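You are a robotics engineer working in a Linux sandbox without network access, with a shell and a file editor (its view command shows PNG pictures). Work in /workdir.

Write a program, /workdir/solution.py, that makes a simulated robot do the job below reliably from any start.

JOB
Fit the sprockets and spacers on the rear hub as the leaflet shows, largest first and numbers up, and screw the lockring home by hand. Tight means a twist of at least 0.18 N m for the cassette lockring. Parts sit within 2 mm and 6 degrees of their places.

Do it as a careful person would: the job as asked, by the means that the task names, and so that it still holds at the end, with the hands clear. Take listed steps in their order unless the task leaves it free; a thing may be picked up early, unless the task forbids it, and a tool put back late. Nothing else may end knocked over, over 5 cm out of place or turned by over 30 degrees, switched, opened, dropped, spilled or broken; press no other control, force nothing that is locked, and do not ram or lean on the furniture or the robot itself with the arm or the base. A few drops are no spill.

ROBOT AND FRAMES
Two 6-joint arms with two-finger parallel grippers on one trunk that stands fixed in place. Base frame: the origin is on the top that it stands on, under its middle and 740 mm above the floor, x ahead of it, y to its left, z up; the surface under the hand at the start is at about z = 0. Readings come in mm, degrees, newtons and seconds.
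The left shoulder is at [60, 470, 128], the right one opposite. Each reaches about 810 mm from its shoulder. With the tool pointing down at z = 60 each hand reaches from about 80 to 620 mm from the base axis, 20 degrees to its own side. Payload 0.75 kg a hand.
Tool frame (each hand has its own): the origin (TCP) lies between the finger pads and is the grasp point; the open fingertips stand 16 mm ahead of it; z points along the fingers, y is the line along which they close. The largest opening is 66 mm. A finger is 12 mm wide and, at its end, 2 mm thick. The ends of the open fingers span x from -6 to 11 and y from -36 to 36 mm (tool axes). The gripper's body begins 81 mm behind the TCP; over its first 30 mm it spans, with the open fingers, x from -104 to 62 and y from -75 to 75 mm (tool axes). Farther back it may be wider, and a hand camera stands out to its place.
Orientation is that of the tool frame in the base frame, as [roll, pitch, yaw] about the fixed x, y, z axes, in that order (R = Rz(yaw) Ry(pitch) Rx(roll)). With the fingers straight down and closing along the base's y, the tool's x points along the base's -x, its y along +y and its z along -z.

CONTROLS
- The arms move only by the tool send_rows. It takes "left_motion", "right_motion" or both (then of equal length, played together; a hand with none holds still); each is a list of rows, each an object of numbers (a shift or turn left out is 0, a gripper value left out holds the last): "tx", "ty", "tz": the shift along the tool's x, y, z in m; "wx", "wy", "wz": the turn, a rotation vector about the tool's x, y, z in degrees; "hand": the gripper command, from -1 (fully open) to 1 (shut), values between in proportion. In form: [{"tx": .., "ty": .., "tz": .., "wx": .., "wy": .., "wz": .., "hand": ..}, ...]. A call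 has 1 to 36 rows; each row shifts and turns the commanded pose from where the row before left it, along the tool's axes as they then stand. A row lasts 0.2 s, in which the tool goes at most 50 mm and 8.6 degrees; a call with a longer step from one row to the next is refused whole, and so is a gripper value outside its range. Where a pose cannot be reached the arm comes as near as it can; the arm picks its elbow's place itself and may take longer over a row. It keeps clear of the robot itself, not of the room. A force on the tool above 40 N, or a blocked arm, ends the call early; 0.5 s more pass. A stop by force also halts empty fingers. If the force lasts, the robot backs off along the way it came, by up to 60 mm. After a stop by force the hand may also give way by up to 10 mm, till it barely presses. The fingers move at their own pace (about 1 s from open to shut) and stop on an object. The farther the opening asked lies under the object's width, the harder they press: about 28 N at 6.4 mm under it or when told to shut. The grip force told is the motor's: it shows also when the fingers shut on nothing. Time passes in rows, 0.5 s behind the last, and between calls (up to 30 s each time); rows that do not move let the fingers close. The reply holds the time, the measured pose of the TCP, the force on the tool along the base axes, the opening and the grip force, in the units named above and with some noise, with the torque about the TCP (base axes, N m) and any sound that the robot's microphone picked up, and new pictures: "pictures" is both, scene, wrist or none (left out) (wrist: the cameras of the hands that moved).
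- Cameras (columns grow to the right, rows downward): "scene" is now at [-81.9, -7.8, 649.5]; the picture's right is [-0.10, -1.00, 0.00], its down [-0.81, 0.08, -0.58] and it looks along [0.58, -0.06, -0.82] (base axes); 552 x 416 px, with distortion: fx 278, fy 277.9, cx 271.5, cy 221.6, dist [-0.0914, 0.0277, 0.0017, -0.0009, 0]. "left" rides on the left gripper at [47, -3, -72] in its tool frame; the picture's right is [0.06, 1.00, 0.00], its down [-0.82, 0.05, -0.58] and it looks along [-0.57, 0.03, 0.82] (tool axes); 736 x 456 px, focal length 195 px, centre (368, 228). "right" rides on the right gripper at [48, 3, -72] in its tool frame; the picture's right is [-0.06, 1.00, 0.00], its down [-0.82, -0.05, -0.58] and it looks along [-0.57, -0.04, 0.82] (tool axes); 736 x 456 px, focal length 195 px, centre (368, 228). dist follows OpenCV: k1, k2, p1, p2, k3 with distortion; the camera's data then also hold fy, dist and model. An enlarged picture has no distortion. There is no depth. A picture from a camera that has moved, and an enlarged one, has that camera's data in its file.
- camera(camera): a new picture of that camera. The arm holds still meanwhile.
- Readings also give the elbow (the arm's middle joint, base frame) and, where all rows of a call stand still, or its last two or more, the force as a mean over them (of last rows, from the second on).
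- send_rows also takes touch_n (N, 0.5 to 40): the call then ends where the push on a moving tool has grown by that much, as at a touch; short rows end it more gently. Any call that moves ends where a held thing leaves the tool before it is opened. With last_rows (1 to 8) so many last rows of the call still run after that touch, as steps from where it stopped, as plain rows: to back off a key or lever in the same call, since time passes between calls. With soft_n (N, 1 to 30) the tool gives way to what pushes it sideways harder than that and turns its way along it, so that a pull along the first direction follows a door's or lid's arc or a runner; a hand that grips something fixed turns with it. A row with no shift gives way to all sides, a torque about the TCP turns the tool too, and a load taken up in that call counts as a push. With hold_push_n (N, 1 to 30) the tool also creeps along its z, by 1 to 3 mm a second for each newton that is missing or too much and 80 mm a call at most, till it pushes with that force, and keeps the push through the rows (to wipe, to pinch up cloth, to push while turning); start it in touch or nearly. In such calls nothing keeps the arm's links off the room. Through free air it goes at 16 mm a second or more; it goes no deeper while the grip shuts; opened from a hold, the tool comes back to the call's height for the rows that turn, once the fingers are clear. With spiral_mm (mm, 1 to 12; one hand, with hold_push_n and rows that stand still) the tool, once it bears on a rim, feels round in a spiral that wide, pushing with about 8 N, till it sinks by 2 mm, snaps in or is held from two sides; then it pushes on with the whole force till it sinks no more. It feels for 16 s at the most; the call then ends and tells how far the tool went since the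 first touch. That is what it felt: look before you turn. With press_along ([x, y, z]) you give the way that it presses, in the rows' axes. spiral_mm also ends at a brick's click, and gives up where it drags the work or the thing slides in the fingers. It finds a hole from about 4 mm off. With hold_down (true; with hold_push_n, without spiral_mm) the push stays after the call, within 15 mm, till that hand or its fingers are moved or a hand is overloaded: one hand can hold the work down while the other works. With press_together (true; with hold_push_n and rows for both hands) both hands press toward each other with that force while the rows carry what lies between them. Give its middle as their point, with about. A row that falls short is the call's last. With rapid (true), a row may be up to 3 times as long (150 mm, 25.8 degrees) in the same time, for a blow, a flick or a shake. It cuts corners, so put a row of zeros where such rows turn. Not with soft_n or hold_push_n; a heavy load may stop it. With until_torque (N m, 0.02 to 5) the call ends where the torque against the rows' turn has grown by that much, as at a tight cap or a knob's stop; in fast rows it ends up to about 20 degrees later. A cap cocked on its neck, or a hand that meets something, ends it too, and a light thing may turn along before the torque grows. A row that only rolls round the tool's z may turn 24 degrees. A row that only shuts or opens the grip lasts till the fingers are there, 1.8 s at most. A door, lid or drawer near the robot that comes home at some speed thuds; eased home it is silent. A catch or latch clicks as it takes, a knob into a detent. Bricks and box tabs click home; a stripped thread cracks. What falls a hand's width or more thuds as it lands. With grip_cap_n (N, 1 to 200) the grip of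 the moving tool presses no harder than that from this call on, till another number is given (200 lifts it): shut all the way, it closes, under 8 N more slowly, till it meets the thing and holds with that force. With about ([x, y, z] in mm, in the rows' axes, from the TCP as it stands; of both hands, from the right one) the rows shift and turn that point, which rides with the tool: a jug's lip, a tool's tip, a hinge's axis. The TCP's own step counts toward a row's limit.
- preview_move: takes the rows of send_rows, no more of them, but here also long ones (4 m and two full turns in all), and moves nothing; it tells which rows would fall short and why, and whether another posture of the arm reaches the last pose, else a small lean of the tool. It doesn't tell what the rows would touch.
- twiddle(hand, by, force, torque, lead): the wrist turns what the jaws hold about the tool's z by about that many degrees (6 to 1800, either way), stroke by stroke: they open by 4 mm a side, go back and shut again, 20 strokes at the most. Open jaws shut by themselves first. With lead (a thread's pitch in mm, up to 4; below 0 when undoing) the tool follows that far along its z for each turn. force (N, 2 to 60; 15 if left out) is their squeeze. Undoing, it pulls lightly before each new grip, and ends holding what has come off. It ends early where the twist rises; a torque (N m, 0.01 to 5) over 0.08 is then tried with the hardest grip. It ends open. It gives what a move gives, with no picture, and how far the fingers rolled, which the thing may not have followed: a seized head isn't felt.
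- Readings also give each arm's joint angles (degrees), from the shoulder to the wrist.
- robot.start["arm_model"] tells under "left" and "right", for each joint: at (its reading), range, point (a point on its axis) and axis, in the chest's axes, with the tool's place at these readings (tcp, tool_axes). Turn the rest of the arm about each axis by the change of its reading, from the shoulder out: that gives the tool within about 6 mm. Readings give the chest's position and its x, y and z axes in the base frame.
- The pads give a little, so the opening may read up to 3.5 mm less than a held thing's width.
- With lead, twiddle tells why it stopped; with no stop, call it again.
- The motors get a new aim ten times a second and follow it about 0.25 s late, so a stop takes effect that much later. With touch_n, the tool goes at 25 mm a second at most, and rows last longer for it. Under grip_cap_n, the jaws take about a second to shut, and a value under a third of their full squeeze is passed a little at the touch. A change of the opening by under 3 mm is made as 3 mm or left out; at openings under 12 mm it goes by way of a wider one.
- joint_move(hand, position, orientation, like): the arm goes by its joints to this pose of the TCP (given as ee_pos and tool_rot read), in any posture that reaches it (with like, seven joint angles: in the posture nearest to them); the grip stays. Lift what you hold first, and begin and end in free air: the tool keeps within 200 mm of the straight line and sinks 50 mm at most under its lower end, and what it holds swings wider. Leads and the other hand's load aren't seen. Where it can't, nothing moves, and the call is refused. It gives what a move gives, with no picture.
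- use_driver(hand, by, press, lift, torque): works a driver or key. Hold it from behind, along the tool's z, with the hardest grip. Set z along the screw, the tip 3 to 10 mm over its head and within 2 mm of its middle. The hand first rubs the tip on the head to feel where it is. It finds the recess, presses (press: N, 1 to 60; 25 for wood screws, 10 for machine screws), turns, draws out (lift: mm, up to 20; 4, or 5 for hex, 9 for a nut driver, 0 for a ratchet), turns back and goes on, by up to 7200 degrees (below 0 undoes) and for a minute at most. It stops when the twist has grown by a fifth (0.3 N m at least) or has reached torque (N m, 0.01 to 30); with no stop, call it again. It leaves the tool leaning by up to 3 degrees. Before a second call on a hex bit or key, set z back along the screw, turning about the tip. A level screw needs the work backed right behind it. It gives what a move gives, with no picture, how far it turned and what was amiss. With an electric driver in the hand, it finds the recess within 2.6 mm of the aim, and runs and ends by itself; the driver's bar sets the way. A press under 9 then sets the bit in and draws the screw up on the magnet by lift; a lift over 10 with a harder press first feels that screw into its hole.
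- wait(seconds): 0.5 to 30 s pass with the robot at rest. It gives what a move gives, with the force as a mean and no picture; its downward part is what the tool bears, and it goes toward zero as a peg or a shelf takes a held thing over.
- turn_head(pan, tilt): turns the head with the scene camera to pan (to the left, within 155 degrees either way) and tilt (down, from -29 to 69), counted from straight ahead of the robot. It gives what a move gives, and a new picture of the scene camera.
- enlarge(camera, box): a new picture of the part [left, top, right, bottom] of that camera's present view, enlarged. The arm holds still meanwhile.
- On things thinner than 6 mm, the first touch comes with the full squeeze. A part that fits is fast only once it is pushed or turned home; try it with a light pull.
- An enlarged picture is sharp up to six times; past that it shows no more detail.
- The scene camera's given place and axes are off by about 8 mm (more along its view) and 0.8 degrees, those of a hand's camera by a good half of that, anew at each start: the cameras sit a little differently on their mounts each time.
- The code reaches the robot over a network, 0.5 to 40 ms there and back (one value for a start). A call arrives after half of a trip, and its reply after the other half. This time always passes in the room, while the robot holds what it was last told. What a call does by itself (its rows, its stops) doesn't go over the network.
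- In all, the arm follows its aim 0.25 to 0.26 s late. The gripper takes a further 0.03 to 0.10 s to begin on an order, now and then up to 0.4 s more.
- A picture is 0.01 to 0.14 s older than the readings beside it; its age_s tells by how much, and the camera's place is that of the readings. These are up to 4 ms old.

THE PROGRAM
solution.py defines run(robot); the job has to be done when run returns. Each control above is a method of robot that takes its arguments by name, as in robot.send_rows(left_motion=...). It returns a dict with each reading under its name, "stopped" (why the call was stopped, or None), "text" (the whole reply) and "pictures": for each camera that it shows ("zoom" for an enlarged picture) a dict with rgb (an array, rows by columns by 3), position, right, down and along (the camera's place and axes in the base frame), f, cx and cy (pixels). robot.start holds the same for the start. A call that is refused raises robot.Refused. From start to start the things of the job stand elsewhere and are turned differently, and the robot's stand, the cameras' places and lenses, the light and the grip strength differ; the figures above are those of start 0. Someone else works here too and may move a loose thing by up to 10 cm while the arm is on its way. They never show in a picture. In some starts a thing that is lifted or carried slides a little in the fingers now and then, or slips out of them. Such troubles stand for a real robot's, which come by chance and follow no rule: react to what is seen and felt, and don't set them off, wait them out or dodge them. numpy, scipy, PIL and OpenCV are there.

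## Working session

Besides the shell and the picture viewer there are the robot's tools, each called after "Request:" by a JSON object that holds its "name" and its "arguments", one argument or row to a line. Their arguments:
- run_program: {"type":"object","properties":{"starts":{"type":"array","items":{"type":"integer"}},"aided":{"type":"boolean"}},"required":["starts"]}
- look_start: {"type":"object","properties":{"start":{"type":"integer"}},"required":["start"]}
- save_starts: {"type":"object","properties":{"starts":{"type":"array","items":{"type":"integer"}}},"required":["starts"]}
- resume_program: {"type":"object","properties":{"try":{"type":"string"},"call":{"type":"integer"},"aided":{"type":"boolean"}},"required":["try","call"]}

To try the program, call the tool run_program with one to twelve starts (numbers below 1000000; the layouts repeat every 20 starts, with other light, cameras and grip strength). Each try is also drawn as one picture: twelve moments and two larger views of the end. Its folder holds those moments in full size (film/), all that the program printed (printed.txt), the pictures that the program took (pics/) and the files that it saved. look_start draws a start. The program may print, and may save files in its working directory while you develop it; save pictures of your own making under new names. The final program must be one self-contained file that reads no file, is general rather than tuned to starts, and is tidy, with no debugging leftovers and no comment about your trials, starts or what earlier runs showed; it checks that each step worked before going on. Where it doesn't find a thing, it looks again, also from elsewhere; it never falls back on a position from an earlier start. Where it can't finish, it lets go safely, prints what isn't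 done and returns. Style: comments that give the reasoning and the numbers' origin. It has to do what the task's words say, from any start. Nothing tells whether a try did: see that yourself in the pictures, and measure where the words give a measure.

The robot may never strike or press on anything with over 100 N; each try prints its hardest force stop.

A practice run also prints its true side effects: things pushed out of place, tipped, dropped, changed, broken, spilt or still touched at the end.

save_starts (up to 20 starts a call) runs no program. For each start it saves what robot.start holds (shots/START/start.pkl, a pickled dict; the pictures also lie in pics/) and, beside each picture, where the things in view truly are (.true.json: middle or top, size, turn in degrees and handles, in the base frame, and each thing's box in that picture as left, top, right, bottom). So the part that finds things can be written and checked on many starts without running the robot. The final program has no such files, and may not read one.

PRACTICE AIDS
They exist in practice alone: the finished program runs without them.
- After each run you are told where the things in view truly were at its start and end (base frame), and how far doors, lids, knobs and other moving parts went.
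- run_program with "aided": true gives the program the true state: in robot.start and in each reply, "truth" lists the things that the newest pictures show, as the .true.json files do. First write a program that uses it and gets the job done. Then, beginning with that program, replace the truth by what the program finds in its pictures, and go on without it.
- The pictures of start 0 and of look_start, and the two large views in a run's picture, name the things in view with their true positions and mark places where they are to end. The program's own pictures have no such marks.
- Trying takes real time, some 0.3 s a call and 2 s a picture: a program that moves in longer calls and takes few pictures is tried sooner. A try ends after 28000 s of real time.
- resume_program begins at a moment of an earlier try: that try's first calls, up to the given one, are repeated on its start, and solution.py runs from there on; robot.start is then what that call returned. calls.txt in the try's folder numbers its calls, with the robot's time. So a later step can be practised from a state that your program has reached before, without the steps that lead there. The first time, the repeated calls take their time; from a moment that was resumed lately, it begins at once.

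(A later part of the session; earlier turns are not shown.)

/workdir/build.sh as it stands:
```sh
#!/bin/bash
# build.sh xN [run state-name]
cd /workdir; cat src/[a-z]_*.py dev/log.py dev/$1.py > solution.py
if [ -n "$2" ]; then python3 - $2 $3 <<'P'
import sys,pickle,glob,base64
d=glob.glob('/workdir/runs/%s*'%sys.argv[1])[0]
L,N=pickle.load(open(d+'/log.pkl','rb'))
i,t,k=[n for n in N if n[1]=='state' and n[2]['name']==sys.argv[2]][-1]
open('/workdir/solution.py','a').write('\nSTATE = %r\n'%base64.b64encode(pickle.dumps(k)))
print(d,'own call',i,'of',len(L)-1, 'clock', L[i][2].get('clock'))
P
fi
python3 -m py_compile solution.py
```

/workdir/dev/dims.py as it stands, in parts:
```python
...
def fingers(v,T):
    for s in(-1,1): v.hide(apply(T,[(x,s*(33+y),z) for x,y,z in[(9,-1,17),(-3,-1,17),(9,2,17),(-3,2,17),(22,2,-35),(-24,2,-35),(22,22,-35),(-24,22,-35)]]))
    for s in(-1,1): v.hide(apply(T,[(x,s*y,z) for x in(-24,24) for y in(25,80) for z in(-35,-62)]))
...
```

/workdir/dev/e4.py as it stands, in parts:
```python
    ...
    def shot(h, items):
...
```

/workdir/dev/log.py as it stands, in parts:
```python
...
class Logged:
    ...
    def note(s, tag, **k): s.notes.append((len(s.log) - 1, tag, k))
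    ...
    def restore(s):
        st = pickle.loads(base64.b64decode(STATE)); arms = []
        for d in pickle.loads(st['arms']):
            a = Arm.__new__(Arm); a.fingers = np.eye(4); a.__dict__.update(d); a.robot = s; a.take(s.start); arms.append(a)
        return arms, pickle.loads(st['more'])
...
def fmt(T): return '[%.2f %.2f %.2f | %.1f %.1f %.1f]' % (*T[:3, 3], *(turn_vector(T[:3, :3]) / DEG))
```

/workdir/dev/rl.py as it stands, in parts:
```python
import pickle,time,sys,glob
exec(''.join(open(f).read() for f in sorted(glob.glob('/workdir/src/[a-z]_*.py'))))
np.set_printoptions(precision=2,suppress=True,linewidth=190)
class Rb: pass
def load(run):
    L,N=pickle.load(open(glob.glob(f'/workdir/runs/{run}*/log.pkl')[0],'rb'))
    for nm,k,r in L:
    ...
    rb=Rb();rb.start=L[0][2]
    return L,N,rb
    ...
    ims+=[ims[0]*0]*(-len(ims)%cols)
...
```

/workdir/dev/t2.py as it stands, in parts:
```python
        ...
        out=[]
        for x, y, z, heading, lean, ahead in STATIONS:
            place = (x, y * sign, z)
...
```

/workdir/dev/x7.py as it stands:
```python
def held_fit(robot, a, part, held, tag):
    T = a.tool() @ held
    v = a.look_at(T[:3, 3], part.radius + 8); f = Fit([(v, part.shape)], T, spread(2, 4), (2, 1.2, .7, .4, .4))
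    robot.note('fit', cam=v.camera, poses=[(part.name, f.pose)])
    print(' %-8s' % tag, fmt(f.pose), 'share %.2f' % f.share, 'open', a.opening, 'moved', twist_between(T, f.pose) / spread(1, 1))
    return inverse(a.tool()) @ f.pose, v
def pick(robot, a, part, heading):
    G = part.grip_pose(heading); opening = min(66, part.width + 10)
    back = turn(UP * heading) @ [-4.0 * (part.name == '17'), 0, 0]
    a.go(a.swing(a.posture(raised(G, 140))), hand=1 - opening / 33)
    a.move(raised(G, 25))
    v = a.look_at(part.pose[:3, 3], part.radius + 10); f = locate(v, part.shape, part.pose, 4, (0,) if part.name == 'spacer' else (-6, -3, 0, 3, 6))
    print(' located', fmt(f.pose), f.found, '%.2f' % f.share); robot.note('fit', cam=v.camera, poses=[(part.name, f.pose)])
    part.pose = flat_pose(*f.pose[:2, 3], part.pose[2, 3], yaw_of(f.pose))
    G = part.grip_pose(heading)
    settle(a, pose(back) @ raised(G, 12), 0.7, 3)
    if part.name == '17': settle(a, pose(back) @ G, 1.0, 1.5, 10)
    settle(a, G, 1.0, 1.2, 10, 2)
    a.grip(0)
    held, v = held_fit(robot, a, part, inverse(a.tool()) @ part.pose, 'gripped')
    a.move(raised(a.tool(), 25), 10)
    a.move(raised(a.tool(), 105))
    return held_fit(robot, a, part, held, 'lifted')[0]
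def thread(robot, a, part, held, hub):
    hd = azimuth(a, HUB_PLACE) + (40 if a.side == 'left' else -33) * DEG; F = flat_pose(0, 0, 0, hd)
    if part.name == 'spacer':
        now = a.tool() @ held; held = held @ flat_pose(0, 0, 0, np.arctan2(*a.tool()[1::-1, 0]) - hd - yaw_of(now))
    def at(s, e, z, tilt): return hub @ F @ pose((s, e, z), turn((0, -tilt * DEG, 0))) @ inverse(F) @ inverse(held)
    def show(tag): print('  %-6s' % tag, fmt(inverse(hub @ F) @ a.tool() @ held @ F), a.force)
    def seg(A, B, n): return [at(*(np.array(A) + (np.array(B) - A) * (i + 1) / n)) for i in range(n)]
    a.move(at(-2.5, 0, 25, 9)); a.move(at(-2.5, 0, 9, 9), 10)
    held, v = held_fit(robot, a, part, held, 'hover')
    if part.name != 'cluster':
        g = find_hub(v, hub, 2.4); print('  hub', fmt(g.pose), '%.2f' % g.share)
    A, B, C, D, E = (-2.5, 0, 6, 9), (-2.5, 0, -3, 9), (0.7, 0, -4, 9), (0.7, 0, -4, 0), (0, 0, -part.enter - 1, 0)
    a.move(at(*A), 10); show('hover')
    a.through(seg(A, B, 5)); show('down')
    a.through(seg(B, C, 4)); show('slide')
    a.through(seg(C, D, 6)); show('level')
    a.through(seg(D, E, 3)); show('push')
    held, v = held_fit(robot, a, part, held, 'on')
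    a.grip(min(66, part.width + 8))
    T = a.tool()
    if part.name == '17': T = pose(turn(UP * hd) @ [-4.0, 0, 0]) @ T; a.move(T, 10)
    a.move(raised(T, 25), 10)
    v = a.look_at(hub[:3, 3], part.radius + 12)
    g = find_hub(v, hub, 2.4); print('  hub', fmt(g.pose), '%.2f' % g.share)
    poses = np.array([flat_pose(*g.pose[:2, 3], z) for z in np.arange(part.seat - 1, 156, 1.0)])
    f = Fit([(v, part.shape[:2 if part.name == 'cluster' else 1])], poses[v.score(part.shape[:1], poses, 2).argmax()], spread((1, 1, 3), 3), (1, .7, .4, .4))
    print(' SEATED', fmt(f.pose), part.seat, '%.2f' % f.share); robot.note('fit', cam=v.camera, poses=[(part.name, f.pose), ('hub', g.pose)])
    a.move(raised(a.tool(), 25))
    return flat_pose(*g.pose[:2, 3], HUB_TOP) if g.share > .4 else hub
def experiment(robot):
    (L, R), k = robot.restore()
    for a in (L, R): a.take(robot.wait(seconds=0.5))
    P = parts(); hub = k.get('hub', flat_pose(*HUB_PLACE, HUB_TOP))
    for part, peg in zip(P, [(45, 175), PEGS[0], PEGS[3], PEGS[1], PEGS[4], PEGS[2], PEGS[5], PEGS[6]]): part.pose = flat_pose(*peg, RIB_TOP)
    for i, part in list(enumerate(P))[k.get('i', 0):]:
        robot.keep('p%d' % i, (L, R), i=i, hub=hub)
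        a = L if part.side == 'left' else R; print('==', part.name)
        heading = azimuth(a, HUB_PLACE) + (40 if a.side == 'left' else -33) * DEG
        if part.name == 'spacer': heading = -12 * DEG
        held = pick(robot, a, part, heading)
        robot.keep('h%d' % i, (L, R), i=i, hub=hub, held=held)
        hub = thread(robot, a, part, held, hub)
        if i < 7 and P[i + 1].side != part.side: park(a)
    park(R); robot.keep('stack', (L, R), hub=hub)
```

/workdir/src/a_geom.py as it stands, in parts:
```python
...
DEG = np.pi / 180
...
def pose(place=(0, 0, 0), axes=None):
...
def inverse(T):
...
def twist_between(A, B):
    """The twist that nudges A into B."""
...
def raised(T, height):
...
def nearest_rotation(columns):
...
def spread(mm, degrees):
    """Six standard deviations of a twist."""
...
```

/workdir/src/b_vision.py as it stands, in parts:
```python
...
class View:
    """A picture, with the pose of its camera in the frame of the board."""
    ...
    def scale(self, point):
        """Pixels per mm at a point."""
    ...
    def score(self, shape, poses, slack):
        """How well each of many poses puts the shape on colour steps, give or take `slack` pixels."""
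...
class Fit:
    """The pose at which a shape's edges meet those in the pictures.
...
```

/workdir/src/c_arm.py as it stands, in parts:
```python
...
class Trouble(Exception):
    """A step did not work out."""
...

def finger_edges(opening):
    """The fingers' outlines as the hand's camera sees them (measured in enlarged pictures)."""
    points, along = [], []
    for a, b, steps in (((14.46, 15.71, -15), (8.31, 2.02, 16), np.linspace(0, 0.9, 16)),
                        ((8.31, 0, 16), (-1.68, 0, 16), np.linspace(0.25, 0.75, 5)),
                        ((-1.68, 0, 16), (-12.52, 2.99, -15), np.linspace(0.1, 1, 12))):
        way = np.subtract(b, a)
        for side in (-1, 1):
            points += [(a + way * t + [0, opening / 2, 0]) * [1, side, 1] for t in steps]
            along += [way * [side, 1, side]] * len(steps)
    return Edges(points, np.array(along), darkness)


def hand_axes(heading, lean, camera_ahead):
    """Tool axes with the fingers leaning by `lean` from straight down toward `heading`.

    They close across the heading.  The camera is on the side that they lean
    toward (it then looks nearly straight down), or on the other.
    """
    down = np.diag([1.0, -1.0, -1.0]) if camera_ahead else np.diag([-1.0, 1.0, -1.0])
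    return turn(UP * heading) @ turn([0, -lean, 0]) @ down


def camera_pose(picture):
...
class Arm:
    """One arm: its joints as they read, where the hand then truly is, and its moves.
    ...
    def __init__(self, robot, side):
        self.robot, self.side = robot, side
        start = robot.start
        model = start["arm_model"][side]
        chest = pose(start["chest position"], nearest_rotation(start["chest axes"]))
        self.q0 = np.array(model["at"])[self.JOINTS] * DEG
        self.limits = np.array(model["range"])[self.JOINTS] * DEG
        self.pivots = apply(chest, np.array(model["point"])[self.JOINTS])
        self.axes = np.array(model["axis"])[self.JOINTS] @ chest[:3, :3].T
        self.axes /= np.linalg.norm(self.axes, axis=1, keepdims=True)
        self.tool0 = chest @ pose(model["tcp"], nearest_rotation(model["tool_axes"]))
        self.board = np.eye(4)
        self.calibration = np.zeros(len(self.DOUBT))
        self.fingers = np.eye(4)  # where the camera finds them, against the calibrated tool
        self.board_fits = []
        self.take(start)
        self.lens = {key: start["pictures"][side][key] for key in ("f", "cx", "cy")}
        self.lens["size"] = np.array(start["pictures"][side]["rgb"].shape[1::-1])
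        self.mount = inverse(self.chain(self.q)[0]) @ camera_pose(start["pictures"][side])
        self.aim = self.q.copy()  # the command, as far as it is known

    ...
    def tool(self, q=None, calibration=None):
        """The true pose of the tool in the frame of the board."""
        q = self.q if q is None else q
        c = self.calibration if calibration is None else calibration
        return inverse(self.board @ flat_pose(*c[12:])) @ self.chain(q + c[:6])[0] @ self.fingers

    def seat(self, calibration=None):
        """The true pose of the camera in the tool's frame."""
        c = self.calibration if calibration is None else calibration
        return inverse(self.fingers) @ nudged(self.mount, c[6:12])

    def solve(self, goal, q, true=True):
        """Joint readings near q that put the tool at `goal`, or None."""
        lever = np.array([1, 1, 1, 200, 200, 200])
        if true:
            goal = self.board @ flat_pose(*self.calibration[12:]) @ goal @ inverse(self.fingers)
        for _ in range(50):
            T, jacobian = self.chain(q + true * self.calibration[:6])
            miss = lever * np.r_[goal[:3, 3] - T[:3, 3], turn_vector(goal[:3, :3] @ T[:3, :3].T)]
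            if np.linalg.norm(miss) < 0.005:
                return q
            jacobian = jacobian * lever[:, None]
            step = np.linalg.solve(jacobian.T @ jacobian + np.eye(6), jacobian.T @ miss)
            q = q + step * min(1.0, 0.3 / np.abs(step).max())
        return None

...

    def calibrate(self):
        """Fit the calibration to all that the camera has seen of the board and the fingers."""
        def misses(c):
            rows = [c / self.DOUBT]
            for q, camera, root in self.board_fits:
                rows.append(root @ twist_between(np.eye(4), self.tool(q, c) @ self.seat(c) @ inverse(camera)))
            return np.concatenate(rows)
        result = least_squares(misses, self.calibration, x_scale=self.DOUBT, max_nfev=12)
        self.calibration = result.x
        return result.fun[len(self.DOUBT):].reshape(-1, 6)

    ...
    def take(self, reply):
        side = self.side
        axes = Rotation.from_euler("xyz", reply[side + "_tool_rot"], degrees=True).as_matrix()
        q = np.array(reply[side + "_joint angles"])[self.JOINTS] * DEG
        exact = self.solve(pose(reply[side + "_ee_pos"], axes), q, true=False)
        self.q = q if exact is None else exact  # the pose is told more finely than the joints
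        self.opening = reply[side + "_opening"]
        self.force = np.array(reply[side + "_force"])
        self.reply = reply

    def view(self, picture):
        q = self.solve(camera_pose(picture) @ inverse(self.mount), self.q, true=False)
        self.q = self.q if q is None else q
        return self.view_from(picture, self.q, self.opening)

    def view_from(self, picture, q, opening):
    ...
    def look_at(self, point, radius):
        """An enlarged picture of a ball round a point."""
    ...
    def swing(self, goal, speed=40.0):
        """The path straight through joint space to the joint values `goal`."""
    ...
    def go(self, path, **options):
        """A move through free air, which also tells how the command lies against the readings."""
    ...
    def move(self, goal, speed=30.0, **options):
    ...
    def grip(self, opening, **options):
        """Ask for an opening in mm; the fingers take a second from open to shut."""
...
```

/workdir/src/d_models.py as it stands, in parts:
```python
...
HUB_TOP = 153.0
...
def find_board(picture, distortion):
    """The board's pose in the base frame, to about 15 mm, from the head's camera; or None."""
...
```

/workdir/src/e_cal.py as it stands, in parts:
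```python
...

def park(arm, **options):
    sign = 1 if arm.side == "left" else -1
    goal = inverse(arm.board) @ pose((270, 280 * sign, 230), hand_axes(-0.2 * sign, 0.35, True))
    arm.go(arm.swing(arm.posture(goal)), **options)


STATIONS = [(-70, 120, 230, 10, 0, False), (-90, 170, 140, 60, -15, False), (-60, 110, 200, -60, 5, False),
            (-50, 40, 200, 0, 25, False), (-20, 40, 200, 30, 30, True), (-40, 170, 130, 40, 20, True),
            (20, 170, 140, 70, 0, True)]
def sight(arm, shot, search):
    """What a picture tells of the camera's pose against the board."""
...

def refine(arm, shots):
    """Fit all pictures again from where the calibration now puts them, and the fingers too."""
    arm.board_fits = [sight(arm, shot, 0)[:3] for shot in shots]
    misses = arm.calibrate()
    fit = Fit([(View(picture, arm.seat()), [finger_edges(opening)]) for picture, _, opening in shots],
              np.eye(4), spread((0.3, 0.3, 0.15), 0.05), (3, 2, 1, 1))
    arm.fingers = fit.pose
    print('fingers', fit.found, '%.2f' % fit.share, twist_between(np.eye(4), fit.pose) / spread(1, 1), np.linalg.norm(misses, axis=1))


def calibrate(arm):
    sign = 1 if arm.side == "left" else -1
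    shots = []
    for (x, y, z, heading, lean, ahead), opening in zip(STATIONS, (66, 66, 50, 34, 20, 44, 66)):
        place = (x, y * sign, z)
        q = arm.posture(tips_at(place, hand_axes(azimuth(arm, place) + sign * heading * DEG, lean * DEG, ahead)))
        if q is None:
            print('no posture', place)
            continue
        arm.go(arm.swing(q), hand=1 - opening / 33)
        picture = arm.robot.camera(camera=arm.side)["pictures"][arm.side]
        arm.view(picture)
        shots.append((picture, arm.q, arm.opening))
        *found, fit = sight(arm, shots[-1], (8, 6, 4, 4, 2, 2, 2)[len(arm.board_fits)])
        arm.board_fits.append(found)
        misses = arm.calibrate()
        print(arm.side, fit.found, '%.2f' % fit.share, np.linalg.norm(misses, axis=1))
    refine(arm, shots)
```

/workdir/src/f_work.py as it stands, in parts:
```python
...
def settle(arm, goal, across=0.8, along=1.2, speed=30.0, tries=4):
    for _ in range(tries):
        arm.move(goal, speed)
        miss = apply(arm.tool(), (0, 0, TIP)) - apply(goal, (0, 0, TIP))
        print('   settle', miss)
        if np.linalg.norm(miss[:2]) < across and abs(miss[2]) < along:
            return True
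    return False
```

```bash
cd /workdir && cat > /tmp/m.py <<'E'
exec(open('/workdir/dev/rl.py').read())
for run,j,side in(('016',0,'left'),('015',1,'right')):
  L,N,rb=load(run);st=[k for i,t,k in load('016')[1] if t=='state'][0]
  a=Arm.__new__(Arm);a.__dict__.update(pickle.loads(st['arms'])[j])
  for i,(nm,k,r) in enumerate(L):
    if nm=='enlarge' and k['camera']==side:
        a.take([r for _,_,r in L[:i] if 'left_tool_rot' in r][-1]);q=a.q.copy();T=a.tool();a.view(r['pictures']['zoom']);print(i,(a.q-q)/DEG,(a.tool()-T)[:3,3],[x for x in r if x!='pictures'],r['pictures']['zoom'].get('age_s'))
print(L[1][2]['text'])
E
python3 /tmp/m.py
```

```text
6 [ 0.3  -0.13  0.19  0.18  0.01  0.14] [-2.33 -0.63 -0.34] ['stopped', 'text', '2.23 times; it has an f, cx and cy of its own'] 0.032
13 [ 0.4  -0.15  0.24  0.06  0.02  0.3 ] [-2.74 -0.59 -0.43] ['stopped', 'text', '1.92 times; it has an f, cx and cy of its own'] 0.039
16 [ 0.29 -0.19  0.28  0.13 -0.05  0.21] [-2.33 -0.48 -0.57] ['stopped', 'text', '1.89 times; it has an f, cx and cy of its own'] 0.022
19 [ 0.25 -0.1   0.17  0.06 -0.03  0.21] [-2.26 -0.32 -0.29] ['stopped', 'text', '1.88 times; it has an f, cx and cy of its own'] 0.037
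25 [ 0.24 -0.11  0.17  0.15  0.    0.23] [-2.57 -0.36 -0.19] ['stopped', 'text', '1.87 times; it has an f, cx and cy of its own'] 0.038
28 [ 0.25 -0.07  0.14  0.14 -0.01  0.25] [-2.47 -0.61 -0.3 ] ['stopped', 'text', '2.15 times; it has an f, cx and cy of its own'] 0.05
32 [ 0.32  0.17 -0.15  0.12  0.04  0.24] [-2.25 -1.02 -0.52] ['stopped', 'text', '4.81 times; it has an f, cx and cy of its own'] 0.042
40 [ 0.28  0.13 -0.11  0.19  0.03  0.2 ] [-2.19 -0.77 -0.5 ] ['stopped', 'text', '4.00 times; it has an f, cx and cy of its own'] 0.036
1 [ 0.04  0.11 -0.23  0.    0.28 -0.01] [-0.18  0.18  0.1 ] ['stopped', 'text', '2.90 times; it has an f, cx and cy of its own'] 0.032
8 [ 0.02  0.02 -0.14  0.05  0.24  0.02] [-0.21 -0.1   0.38] ['stopped', 'text', '2.90 times; it has an f, cx and cy of its own'] 0.037
10 [ 0.02  0.04 -0.18  0.02  0.27  0.  ] [-0.08 -0.11  0.43] ['stopped', 'text', '2.90 times; it has an f, cx and cy of its own'] 0.018
17 [ 0.03  0.04 -0.13  0.07  0.26  0.06] [-0.37 -0.15  0.04] ['stopped', 'text', '2.90 times; it has an f, cx and cy of its own'] 0.024
19 [ 0.04  0.04 -0.11  0.03  0.21  0.03] [-0.33 -0.12  0.07] ['stopped', 'text', '2.90 times; it has an f, cx and cy of its own'] 0.038
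26 [ 0.04  0.07 -0.12  0.02  0.14  0.03] [-0.32  0.21 -0.02] ['stopped', 'text', '2.90 times; it has an f, cx and cy of its own'] 0.049
28 [ 0.04  0.13 -0.3  -0.03  0.33  0.04] [-0.12  0.26  0.39] ['stopped', 'text', '2.90 times; it has an f, cx and cy of its own'] 0.019
35 [ 0.05  0.   -0.11  0.06  0.19  0.02] [-0.53  0.02  0.41] ['stopped', 'text', '2.90 times; it has an f, cx and cy of its own'] 0.038
37 [ 0.01  0.07 -0.21  0.05  0.31 -0.02] [-0.15 -0.08  0.29] ['stopped', 'text', '2.90 times; it has an f, cx and cy of its own'] 0.018
44 [ 0.04 -0.02 -0.12  0.07  0.26  0.04] [-0.5  -0.23  0.51] ['stopped', 'text', '2.90 times; it has an f, cx and cy of its own'] 0.027
46 [ 0.01  0.04 -0.19  0.07  0.26 -0.06] [-0.17 -0.02  0.48] ['stopped', 'text', '2.90 times; it has an f, cx and cy of its own'] 0.041
53 [ 0.04  0.14 -0.3  -0.01  0.37  0.08] [-0.15  0.13  0.23] ['stopped', 'text', '2.90 times; it has an f, cx and cy of its own'] 0.031
2.90 times; it has an f, cx and cy of its own
```

```bash
cd /workdir && cat > /tmp/m.py <<'E'
exec(open('/workdir/dev/rl.py').read())
for run in('012_start4','012_start0'):
 L,N,rb=load(run)
 for side in('left','right'):
  for i,(nm,k,r) in enumerate(L):
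    if i==0 or (nm=='camera' and k['camera']==side):
        rr=[r for _,_,r in L[:i+1] if 'left_tool_rot' in r][-1];T=pose(rr[side+'_ee_pos'],Rotation.from_euler('xyz',rr[side+'_tool_rot'],degrees=True).as_matrix())
        M=inverse(T)@camera_pose(r['pictures'][side])
        if i==0:M0=M
        print(run,side,i,M[:3,3],twist_between(M0,M)[3:]/DEG,'base diff',T[:3,:3]@(M-M0)[:3,3])
print(L[4][2]['text'],L[4][2]['pictures']['left'].keys(),{k:v for k,v in L[4][2]['pictures']['left'].items() if k!='rgb'})
E
python3 /tmp/m.py
```

```text
012_start4 left 0 [ 48.69  -3.37 -71.72] [0. 0. 0.] base diff [0. 0. 0.]
012_start4 left 4 [ 47.76  -3.98 -71.6 ] [-0.07 -0.03  0.03] base diff [-0.08 -1.11 -0.14]
012_start4 left 6 [ 48.38  -3.45 -71.46] [-0.05  0.02  0.09] base diff [ 0.21 -0.11 -0.33]
012_start4 left 8 [ 46.73  -3.46 -71.51] [-0.1   0.04  0.04] base diff [-1.3  -1.48 -0.05]
012_start4 left 10 [ 47.58  -3.86 -71.57] [-0.06 -0.   -0.04] base diff [-0.12 -1.17  0.32]
012_start4 left 12 [ 47.02  -2.02 -71.69] [-0.1   0.11  0.04] base diff [-1.97 -0.21 -0.82]
012_start4 left 14 [ 46.84  -1.84 -71.81] [-0.16  0.11  0.09] base diff [-2.21 -0.77 -0.51]
012_start4 left 16 [ 46.56  -2.72 -71.56] [-0.17  0.1   0.03] base diff [-1.85 -1.24 -0.14]
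012_start4 right 0 [ 47.44   2.99 -71.45] [0. 0. 0.] base diff [0. 0. 0.]
012_start4 right 19 [ 47.07   2.98 -71.72] [0.05 0.12 0.1 ] base diff [0.18 0.32 0.27]
012_start4 right 21 [ 47.72   2.86 -71.89] [0.05 0.09 0.05] base diff [-0.13 -0.16  0.5 ]
012_start4 right 23 [ 47.33   3.11 -71.54] [-0.09  0.12  0.1 ] base diff [-0.16 -0.01  0.09]
012_start4 right 25 [ 47.56   2.8  -71.7 ] [-0.01  0.07  0.18] base diff [ 0.12 -0.26  0.18]
012_start4 right 27 [ 47.71   2.5  -71.87] [-0.15  0.06  0.05] base diff [-0.31  0.39  0.49]
012_start4 right 29 [ 47.42   2.75 -71.95] [-0.13  0.07  0.07] base diff [-0.29  0.13  0.46]
012_start4 right 31 [ 47.8    2.74 -71.6 ] [-0.14  0.08  0.13] base diff [0.41 0.17 0.15]
012_start0 left 0 [ 48.28  -3.87 -71.43] [0. 0. 0.] base diff [0. 0. 0.]
012_start0 left 4 [ 47.07  -3.95 -71.51] [-0.01  0.06  0.02] base diff [ 0.76 -0.95  0.08]
012_start0 left 6 [ 48.64  -3.6  -71.79] [-0.04  0.08 -0.04] base diff [-0.3   0.25  0.43]
012_start0 left 8 [ 46.26  -3.17 -71.43] [-0.06  0.11 -0.  ] base diff [-0.19 -2.12  0.22]
012_start0 left 10 [ 47.29  -4.08 -71.21] [-0.05  0.07  0.02] base diff [ 0.34 -0.94  0.28]
012_start0 left 12 [ 47.3   -1.5  -71.58] [ 0.02  0.1  -0.03] base diff [-1.88 -1.73 -0.27]
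012_start0 left 14 [ 46.87  -1.76 -71.62] [ 0.    0.13 -0.04] base diff [-1.68 -1.91 -0.21]
012_start0 left 16 [ 46.36  -2.38 -71.64] [-0.02  0.13  0.03] base diff [-0.94 -2.24  0.25]
012_start0 right 0 [ 47.23   3.07 -71.65] [0. 0. 0.] base diff [0. 0. 0.]
012_start0 right 19 [ 47.48   2.89 -71.59] [ 0.07  0.01 -0.01] base diff [-0.02 -0.31 -0.05]
012_start0 right 21 [ 47.59   2.86 -71.89] [0.02 0.05 0.04] base diff [-0.25 -0.24  0.34]
012_start0 right 23 [ 47.46   3.12 -71.86] [0.08 0.09 0.02] base diff [ 0.12 -0.23  0.19]
012_start0 right 25 [ 47.47   3.   -71.56] [ 0.03  0.06 -0.01] base diff [-0.01 -0.2  -0.17]
012_start0 right 27 [ 47.61   2.95 -71.8 ] [ 0.03  0.12 -0.  ] base diff [0.15 0.26 0.31]
012_start0 right 29 [ 47.41   2.69 -72.01] [0.   0.14 0.09] base diff [-0.04  0.39  0.4 ]
012_start0 right 31 [ 47.62   2.72 -71.71] [0.06 0.1  0.07] base diff [0.48 0.22 0.04]
taken dict_keys(['position', 'right', 'down', 'along', 'f', 'cx', 'cy', 'age_s', 'rgb']) {'position': array([237.9, 166.4, 311.2]), 'right': array([0.7 , 0.71, 0.01]), 'down': array([ 0.59, -0.58,  0.57]), 'along': array([ 0.41, -0.39, -0.82]), 'f': 195.2, 'cx': 368.0, 'cy': 228.0, 'age_s': 0.025}
```

```bash
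cd /workdir && python3 - <<'E'
s=open('src/c_arm.py').read()
s=s.replace('''        exact = self.solve(pose(reply[side + "_ee_pos"], axes), q, true=False)
''','''        self.reading = pose(reply[side + "_ee_pos"], axes)
        exact = self.solve(pose(self.bias) @ self.reading, q, true=False)
''')
s=s.replace("        self.board_fits = []\n","        self.board_fits = []\n        self.bias = np.zeros(3)\n")
s=s.replace('''    def calibrate(self):''','''    def reconcile(self, pairs):
        """Find the camera's told seat, and the constant by which the told tool and camera disagree."""
        rows = np.vstack([np.c_[tool[:3, :3], np.eye(3)] for tool, _ in pairs] + [0.1 * np.eye(6)[3:]])
        shifts = np.concatenate([camera[:3, 3] - tool[:3, 3] for tool, camera in pairs] + [np.zeros(3)])
        place, self.bias = np.linalg.lstsq(rows, shifts, rcond=None)[0].reshape(2, 3)
        self.mount = pose(place, nearest_rotation(sum(camera[:3, :3].T @ tool[:3, :3] for tool, camera in pairs)))

    def calibrate(self):''')
s=s.replace('''        q = self.solve(camera_pose(picture) @ inverse(self.mount), self.q, true=False)
        self.q = self.q if q is None else q
        return self.view_from(picture, self.q, self.opening)
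''','''        self.q = self.joints_for(picture, self.q)
        return self.view_from(picture, self.q, self.opening)

    def joints_for(self, picture, near):
        q = self.solve(camera_pose(picture) @ inverse(self.mount), near, true=False)
        return near if q is None else q
''')
open('src/c_arm.py','w').write(s)
s=open('src/e_cal.py').read()
s=s.replace('''    arm.board_fits = [sight(arm, shot, 0)[:3] for shot in shots]
    misses = arm.calibrate()
''','''    arm.reconcile(pairs)
    shots = [(picture, arm.joints_for(picture, q), opening) for picture, q, opening in shots]
    arm.board_fits = [(shot[1], *fit[1:]) for shot, fit in zip(shots, arm.board_fits)]
    arm.calibrate()
    arm.board_fits = [sight(arm, shot, 0)[:3] for shot in shots]
    misses = arm.calibrate()
''').replace("def refine(arm, shots)","def refine(arm, shots, pairs)").replace("    refine(arm, shots)","    refine(arm, shots, pairs)").replace("    shots = []\n","    shots, pairs = [], []\n").replace("        arm.view(picture)\n","        pairs.append((arm.reading, camera_pose(picture)))\n        arm.view(picture)\n")
open('src/e_cal.py','w').write(s)
E
cat > dev/t3.py <<'E'
exec(open('/workdir/dev/rl.py').read())
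for run in ('012_start0','012_start4'):
    L,N,rb=load(run)
    for side in('left','right'):
        a=Arm(rb,side);a.board=find_board(rb.start['pictures']['scene'],rb.start['pictures']['scene']['dist'])[1];shots=[];pairs=[]
        for i,(nm,k,r) in enumerate(L):
            if nm=='camera' and k['camera']==side:
                a.take(L[i-1][2]);p=r['pictures'][side];pairs.append((a.reading,camera_pose(p)));a.view(p);shots.append((p,a.q,a.opening))
                *f,fit=sight(a,shots[-1],(8,6,4,4,2,2,2)[len(a.board_fits)]);a.board_fits.append(f);a.calibrate()
        refine(a,shots,pairs)
        c=a.calibration;print(a.bias,a.mount[:3,3],c[:6]/DEG,c[6:9],c[9:12]/DEG,c[12:15],c[15]/DEG)
        print('  resid',np.std([(pose(a.bias)@t@a.mount-c)[:3,3] for t,c in pairs],0))
        fit = Fit([(View(p, a.seat()@np.eye(4)), [finger_edges(o)]) for p, _, o in shots],np.eye(4), spread(3, 0.05), (2, 1, 1));print('  free',(a.fingers@fit.pose)[:3,3])
E
python3 dev/t3.py
```

```text
fingers 396 0.86 [-0.05  0.09 -0.04  0.03 -0.   -0.04] [2.32 2.6  1.14 1.93 3.8  3.35 2.57]
[-0.79 -1.01 -0.  ] [ 47.54  -2.8  -71.58] [-0.15 -0.18 -0.22  0.42  3.48 -3.13] [-2.41 -5.23 12.62] [ 0.41 -0.17 -0.03] [-10.05   3.17   1.1 ] 0.17576221016018098
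  resid [0.12 0.07 0.21]
  free [-0.04  0.07 -0.06]
fingers 398 0.86 [-0.06  0.2   0.22  0.02 -0.   -0.05] [1.62 2.03 3.12 1.72 4.14 1.85 4.84]
[-0.04  0.05  0.04] [ 47.54   2.89 -71.74] [ 0.38 -0.09 -0.43 -3.4  -1.24  6.28] [-1.12 -0.55  4.55] [-0.   -0.23 -0.02] [13.23 -2.34  1.51] -0.8476064391988881
  resid [0.13 0.09 0.14]
  free [-0.27  0.19  0.9 ]
fingers 426 0.92 [ 0.22 -0.18 -0.14  0.01 -0.   -0.02] [0.72 0.61 0.68 0.74 0.76 1.4  1.67]
[-0.98 -0.44 -0.21] [ 47.62  -2.85 -71.78] [-0.01  0.2  -0.63 -0.36 -0.21 -0.96] [ 1.95 -1.48 -7.57] [-0.32 -0.2  -0.15] [-4.55  8.84  1.13] 0.13299521261500827
  resid [0.07 0.1  0.07]
  free [ 0.37 -0.2  -0.58]
fingers 339 0.73 [ 0.03 -0.04 -0.07  0.01 -0.   -0.01] [2.49 1.61 3.11 3.01 2.7  2.57 3.42]
[-0.07  0.13 -0.05] [ 47.57   2.83 -71.81] [-0.32  0.03  0.29  1.21  0.42  0.77] [  6.62   0.89 -11.32] [-0.4   1.02  0.61] [-11.46   8.73  -0.01] 0.13988242454952957
  resid [0.2  0.19 0.14]
  free [ 0.73  0.3  -2.14]
```

```bash
cd /workdir && python3 - <<'E'
s=open('src/c_arm.py').read()
a=s.index('def finger_edges');b=s.index('def hand_axes');s=s[:a]+s[b:]
s=s.replace("        self.fingers = np.eye(4)  # where the camera finds them, against the calibrated tool\n","")
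s=s.replace(" @ self.fingers\n","\n").replace("inverse(self.fingers) @ nudged","nudged").replace(" @ inverse(self.fingers)\n","\n")
open('src/c_arm.py','w').write(s)
s=open('src/e_cal.py').read()
a=s.index('    fit = Fit([(View');b=s.index('def calibrate')
s=s[:a]+"    print(arm.side, 'calibrated', np.linalg.norm(misses, axis=1))\n\n\n"+s[b:]
s=s.replace("for (x, y, z, heading, lean, ahead), opening in zip(STATIONS, (66, 66, 50, 34, 20, 44, 66)):","for x, y, z, heading, lean, ahead in STATIONS:").replace("arm.go(arm.swing(q), hand=1 - opening / 33)","arm.go(arm.swing(q))")
s=s.replace("        print(arm.side, fit.found, '%.2f' % fit.share, np.linalg.norm(misses, axis=1))\n","")
s=s.replace('''    goal = inverse(arm.board) @ pose((270, 280 * sign, 230), hand_axes(-0.2 * sign, 0.35, True))''','''    goal = inverse(arm.board) @ pose((270, 280 * sign, 230), hand_axes(-0.1 * sign, 0.35, ahead))''').replace("def park(arm, **options)","def park(arm, ahead=True, **options)")
open('src/e_cal.py','w').write(s)
s=open('src/f_work.py').read()
s=s.replace("        print('   settle', miss)\n","")
s+='''

def best_fit(view, shape, guess, doubt, poses, tries=5):
    """Fit from the guess and, unless that is plainly right, from the likeliest of other poses."""
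    reaches = (2, 1.2, 0.7, 0.4, 0.4)
    fits = [Fit([(view, shape)], guess, doubt, reaches)]
    if fits[0].share < 0.7:
        merit = view.score(shape, poses, max(2.0, 0.8 * view.scale(guess[:3, 3])))
        fits += [Fit([(view, shape)], poses[k], doubt, reaches) for k in np.argsort(-merit)[:tries]]
    return max(fits, key=lambda fit: fit.found)


def scattered(centre, doubt, count):
    """Twists, as poses, scattered round the pose `centre`."""
    twists = np.random.default_rng(0).normal(size=(count, 6)) * doubt
    poses = np.tile(np.eye(4), (count, 1, 1))
    poses[:, :3, :3], poses[:, :3, 3] = Rotation.from_rotvec(twists[:, 3:]).as_matrix(), twists[:, :3]
    return centre @ poses @ inverse(centre)
'''
open('src/f_work.py','w').write(s)
s=open('dev/x7.py').read()
a=s.index('def held_fit');b=s.index('def pick')
s=s[:a]+'''def held_fit(robot, a, part, held, tag):
    v = a.look_at((a.tool() @ held)[:3, 3], part.radius + 8); T = a.tool() @ held
    f = best_fit(v, part.shape, T, spread(3, 6), scattered(a.tool() @ pose((3, 0, 11)), spread((2, 1, 2), (2, 8, 3)), 3000) @ T)
    robot.note('fit', cam=v.camera, poses=[(part.name, f.pose)])
    print(' %-8s' % tag, fmt(f.pose), 'share %.2f' % f.share, 'open', a.opening, 'moved', twist_between(T, f.pose) / spread(1, 1))
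    if f.share < 0.5: raise Trouble('lost')
    return inverse(a.tool()) @ f.pose, v
'''+s[b:]
s=s.replace("    a.grip(min(66, part.width + 8))","    if (a.tool() @ held)[2, 3] > HUB_TOP - 2.5: raise Trouble('not on')\n    a.grip(min(66, part.width + 8))")
s=s.replace("    a.move(raised(a.tool(), 25))\n    return","    a.move(raised(a.tool(), 25))\n    if f.pose[2, 3] > part.seat + 2.5: raise Trouble('not seated')\n    return")
s=s.replace('''    (L, R), k = robot.restore()
    for a in (L, R): a.take(robot.wait(seconds=0.5))
''','''    if 'STATE' in globals(): (L, R), k = robot.restore()
    else:
        m, board = find_board(robot.start['pictures']['scene'], robot.start['pictures']['scene']['dist'])
        L, R = Arm(robot, 'left'), Arm(robot, 'right'); k = {}
        for a in (L, R): a.board = board; park(a, False)
        for a in (R, L): calibrate(a); park(a)
    for a in (L, R): a.take(robot.wait(seconds=0.5))
''')
open('dev/x7.py','w').write(s)
E
./build.sh x7
```

```text
(no output)
```

Request:
{"name": "run_program", "arguments": {
  "starts": [0,4],
  "aided": true
}}

```text
start 0: the program ran to its end; ended at 83 s after 42 calls; force stops 0; side effects: cs cluster is still touched; picture: runs/017_start0/film.png
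truly, at the start (base frame, mm): sprocket cluster middle [385.0, 195.0, 54.0], turned -90.0 degrees; spacer ring middle [260.0, 245.0, 50.0], turned -90.0 degrees; seventeen-tooth sprocket middle [400.0, -195.0, 49.0], turned -90.0 degrees; spacer ring middle [260.0, 177.0, 50.0], turned -90.0 degrees; fifteen-tooth sprocket middle [275.0, -95.0, 49.0], turned -90.0 degrees; spacer ring middle [260.0, 109.0, 50.0], turned -90.0 degrees; thirteen-tooth sprocket middle [395.0, -90.0, 49.0], turned -90.0 degrees; collared sprocket middle [275.0, -190.0, 51.0], turned -90.0 degrees; cassette lockring middle [258.0, 20.0, 37.0], turned -90.0 degrees; rear hub middle [370.0, 20.0, 92.0], turned -90.0 degrees; cassette work board middle [340.0, 20.0, 26.0], turned -90.0 degrees; cassette leaflet middle [609.0, 77.0, 133.0], turned -84.0 degrees
truly, at the end (base frame, mm): sprocket cluster middle [385.0, 197.0, 56.0], turned -90.0 degrees; spacer ring middle [260.0, 245.0, 50.0], turned -90.0 degrees; seventeen-tooth sprocket middle [400.0, -195.0, 49.0], turned -90.0 degrees; spacer ring middle [260.0, 177.0, 50.0], turned -90.0 degrees; fifteen-tooth sprocket middle [275.0, -95.0, 49.0], turned -90.0 degrees; spacer ring middle [260.0, 109.0, 50.0], turned -90.0 degrees; thirteen-tooth sprocket middle [395.0, -90.0, 49.0], turned -90.0 degrees; collared sprocket middle [275.0, -190.0, 51.0], turned -90.0 degrees; cassette lockring middle [258.0, 20.0, 37.0], turned -90.0 degrees; rear hub middle [370.0, 20.0, 92.0], turned -90.0 degrees; cassette work board middle [340.0, 20.0, 26.0], turned -90.0 degrees; cassette leaflet middle [609.0, 77.0, 133.0], turned -84.0 degrees; abrasives box middle [660.0, 505.0, 35.0], turned -86.0 degrees
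right calibrated [0.61 1.89 1.8  2.09 3.95 2.3  2.86]
left calibrated [2.68 2.97 1.54 1.64 4.09 3.58 2.96]
== cluster
 located [44.54 175.33 48.62 | 0.0 -0.1 0.0] 319 0.81
 gripped  [45.14 175.86 47.92 | -3.9 0.8 0.2] share 0.24 open 28.0 moved [ 0.74  0.39  0.05 -3.82  0.84  0.2 ]
Traceback (most recent call last):
  File "solution.py", line 825, in run
    try: experiment(r)
         ~~~~~~~~~~^^^
  File "solution.py", line 899, in experiment
    held = pick(robot, a, part, heading)
  File "solution.py", line 849, in pick
    held, v = held_fit(robot, a, part, inverse(a.tool()) @ part.pose, 'gripped')
              ~~~~~~~~^^^^^^^^^^^^^^^^^^^^^^^^^^^^^^^^^^^^^^^^^^^^^^^^^^^^^^^^^^
  File "solution.py", line 834, in held_fit
    if f.share < 0.5: raise Trouble('lost')
                      ^^^^^^^^^^^^^^^^^^^^^
<run_path>.Trouble: lost

start 4: the program ran to its end; ended at 108 s after 60 calls; force stops 0; side effects: none; picture: runs/017_start4/film.png
truly, at the start (base frame, mm): sprocket cluster middle [285.0, 195.0, 54.0], turned -90.0 degrees; spacer ring middle [160.0, 245.0, 50.0], turned -90.0 degrees; seventeen-tooth sprocket middle [300.0, -195.0, 49.0], turned -90.0 degrees; spacer ring middle [160.0, 177.0, 50.0], turned -90.0 degrees; fifteen-tooth sprocket middle [175.0, -95.0, 49.0], turned -90.0 degrees; spacer ring middle [160.0, 109.0, 50.0], turned -90.0 degrees; thirteen-tooth sprocket middle [295.0, -90.0, 49.0], turned -90.0 degrees; collared sprocket middle [175.0, -190.0, 51.0], turned -90.0 degrees; cassette lockring middle [158.0, 20.0, 37.0], turned -90.0 degrees; rear hub middle [270.0, 20.0, 92.0], turned -90.0 degrees; cassette work board middle [240.0, 20.0, 26.0], turned -90.0 degrees; cassette leaflet middle [517.0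, 79.0, 133.0], turned -85.0 degrees
truly, at the end (base frame, mm): sprocket cluster middle [270.0, 20.0, 128.0], turned -90.0 degrees; spacer ring middle [160.0, 245.0, 50.0], turned -90.0 degrees; seventeen-tooth sprocket middle [300.0, -195.0, 49.0], turned -90.0 degrees; spacer ring middle [160.0, 177.0, 50.0], turned -90.0 degrees; fifteen-tooth sprocket middle [175.0, -95.0, 49.0], turned -90.0 degrees; spacer ring middle [160.0, 109.0, 50.0], turned -90.0 degrees; thirteen-tooth sprocket middle [295.0, -90.0, 49.0], turned -90.0 degrees; collared sprocket middle [175.0, -190.0, 51.0], turned -90.0 degrees; cassette lockring middle [158.0, 20.0, 37.0], turned -90.0 degrees; rear hub middle [270.0, 20.0, 92.0], turned -90.0 degrees; cassette work board middle [240.0, 20.0, 26.0], turned -90.0 degrees; cassette leaflet middle [517.0, 79.0, 133.0], turned -85.0 degrees; spares tin middle [560.0, -465.0, 28.0], turned -96.0 degrees
right calibrated [2.27 1.74 2.15 2.18 2.78 2.11 3.49]
left calibrated [1.14 0.63 0.49 0.95 1.38 1.03 1.65]
== cluster
 located [45.18 174.93 48.35 | -0.0 0.1 -0.0] 332 0.85
 gripped  [45.01 175.38 48.75 | -1.5 0.1 -1.1] share 0.87 open 27.5 moved [-0.5   0.39  0.78 -1.43 -0.02 -1.03]
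 lifted   [41.63 178.03 172.79 | -1.4 0.5 -1.2] share 0.83 open 27.5 moved [-0.02 -0.03 -0.07 -0.06  0.05  0.  ]
 hover    [28.37 0.23 162.02 | -3.6 -8.3 -0.1] share 0.85 open 27.5 moved [-0.02  0.02 -0.02  0.03 -0.1  -0.02]
  hover  [-1.55 -0.78 7.93 | 0.0 -9.2 -0.3] [ 2.  -6.5 -0.6]
  down   [-1.51 0.33 -0.13 | -0.1 -9.5 0.3] [ 0.4 -0.1  5.7]
  slide  [-0.73 0.20 -0.39 | -0.1 -9.2 0.2] [-5.7 12.6  2.4]
  level  [0.24 0.40 -4.80 | -0.3 -0.2 0.6] [-1.9  7.5 -5.1]
  push   [0.61 -0.03 -5.64 | -0.4 -0.3 0.4] [ 1.1 -2.9  6.5]
 on       [30.70 -0.58 148.04 | -1.3 -0.6 0.2] share 0.86 open 27.5 moved [-0.06 -0.07  0.32 -0.68 -0.43 -0.26]
  hub [30.44 -0.53 153.00 | -0.0 0.0 -0.0] 0.81
 SEATED [30.31 -0.24 122.74 | -0.0 0.3 0.3] 120 0.84
Traceback (most recent call last):
  File "solution.py", line 825, in run
    try: experiment(r)
         ~~~~~~~~~~^^^
  File "solution.py", line 901, in experiment
    hub = thread(robot, a, part, held, hub)
  File "solution.py", line 882, in thread
    if f.pose[2, 3] > part.seat + 2.5: raise Trouble('not seated')
                                       ^^^^^^^^^^^^^^^^^^^^^^^^^^^
<run_path>.Trouble: not seated
```

```bash
cd /workdir && python3 dev/show.py 017_start0 : 736; python3 - <<'E'
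exec(open('/workdir/dev/rl.py').read())
L,N,rb=load('017_start0')
for nm,k,r in L[-9:]:
    if 'left_force' in r: print(nm,r['left_ee_pos'],r['left_force'],r['left_opening'],[t for t in r.get('truth',[]) if 'cluster' in t['name']])
print([t for t in L[-1][2].get('truth',[]) if 'cluster' in t['name']])
E
```

```text
wait [265.0, 273.6, 234.9] [3.1, -3.7, 2.3] 66.1 [{'name': 'sprocket cluster', 'centre': [385.0, 195.0, 54.0], 'size': [115.0, 115.0, 12.0], 'yaw': -90.0, 'tilt': 0, 'foot_top_z': [48.0, 60.0]}]
send_rows [383.1, 217.4, 210.2] [-4.4, 2.6, -1.6] 37.0 [{'name': 'sprocket cluster', 'centre': [385.0, 195.0, 54.0], 'size': [115.0, 115.0, 12.0], 'yaw': -90.0, 'tilt': 0, 'foot_top_z': [48.0, 60.0]}]
send_rows [385.9, 217.2, 98.7] [-0.6, -0.7, 2.8] 37.0 [{'name': 'sprocket cluster', 'centre': [385.0, 195.0, 54.0], 'size': [115.0, 115.0, 12.0], 'yaw': -90.0, 'tilt': 0, 'foot_top_z': [48.0, 60.0]}]
send_rows [382.9, 218.9, 85.1] [0.7, -0.1, 3.2] 37.0 [{'name': 'sprocket cluster', 'centre': [385.0, 195.0, 54.0], 'size': [115.0, 115.0, 12.0], 'yaw': -90.0, 'tilt': 0, 'foot_top_z': [48.0, 60.0]}]
send_rows [383.7, 219.4, 74.6] [-0.2, -0.3, 3.3] 37.0 [{'name': 'sprocket cluster', 'centre': [385.0, 195.0, 54.0], 'size': [115.0, 115.0, 12.0], 'yaw': -90.0, 'tilt': 0, 'foot_top_z': [48.0, 60.0]}]
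send_rows [383.1, 220.3, 72.1] [-0.4, 1.9, 0.8] 37.0 [{'name': 'sprocket cluster', 'centre': [385.0, 195.0, 54.0], 'size': [115.0, 115.0, 12.0], 'yaw': -90.0, 'tilt': 0, 'foot_top_z': [48.0, 60.0]}]
send_rows [382.8, 220.2, 72.1] [-1.0, 0.3, 5.2] 28.0 [{'name': 'sprocket cluster', 'centre': [385.0, 197.0, 56.0], 'size': [115.0, 115.0, 12.0], 'yaw': -90.0, 'tilt': 9, 'foot_top_z': [41.0, 71.0]}]
[{'name': 'sprocket cluster', 'centre': [385.0, 197.0, 56.0], 'size': [115.0, 115.0, 12.0], 'yaw': -90.0, 'tilt': 9, 'foot_top_z': [41.0, 71.0]}]
```

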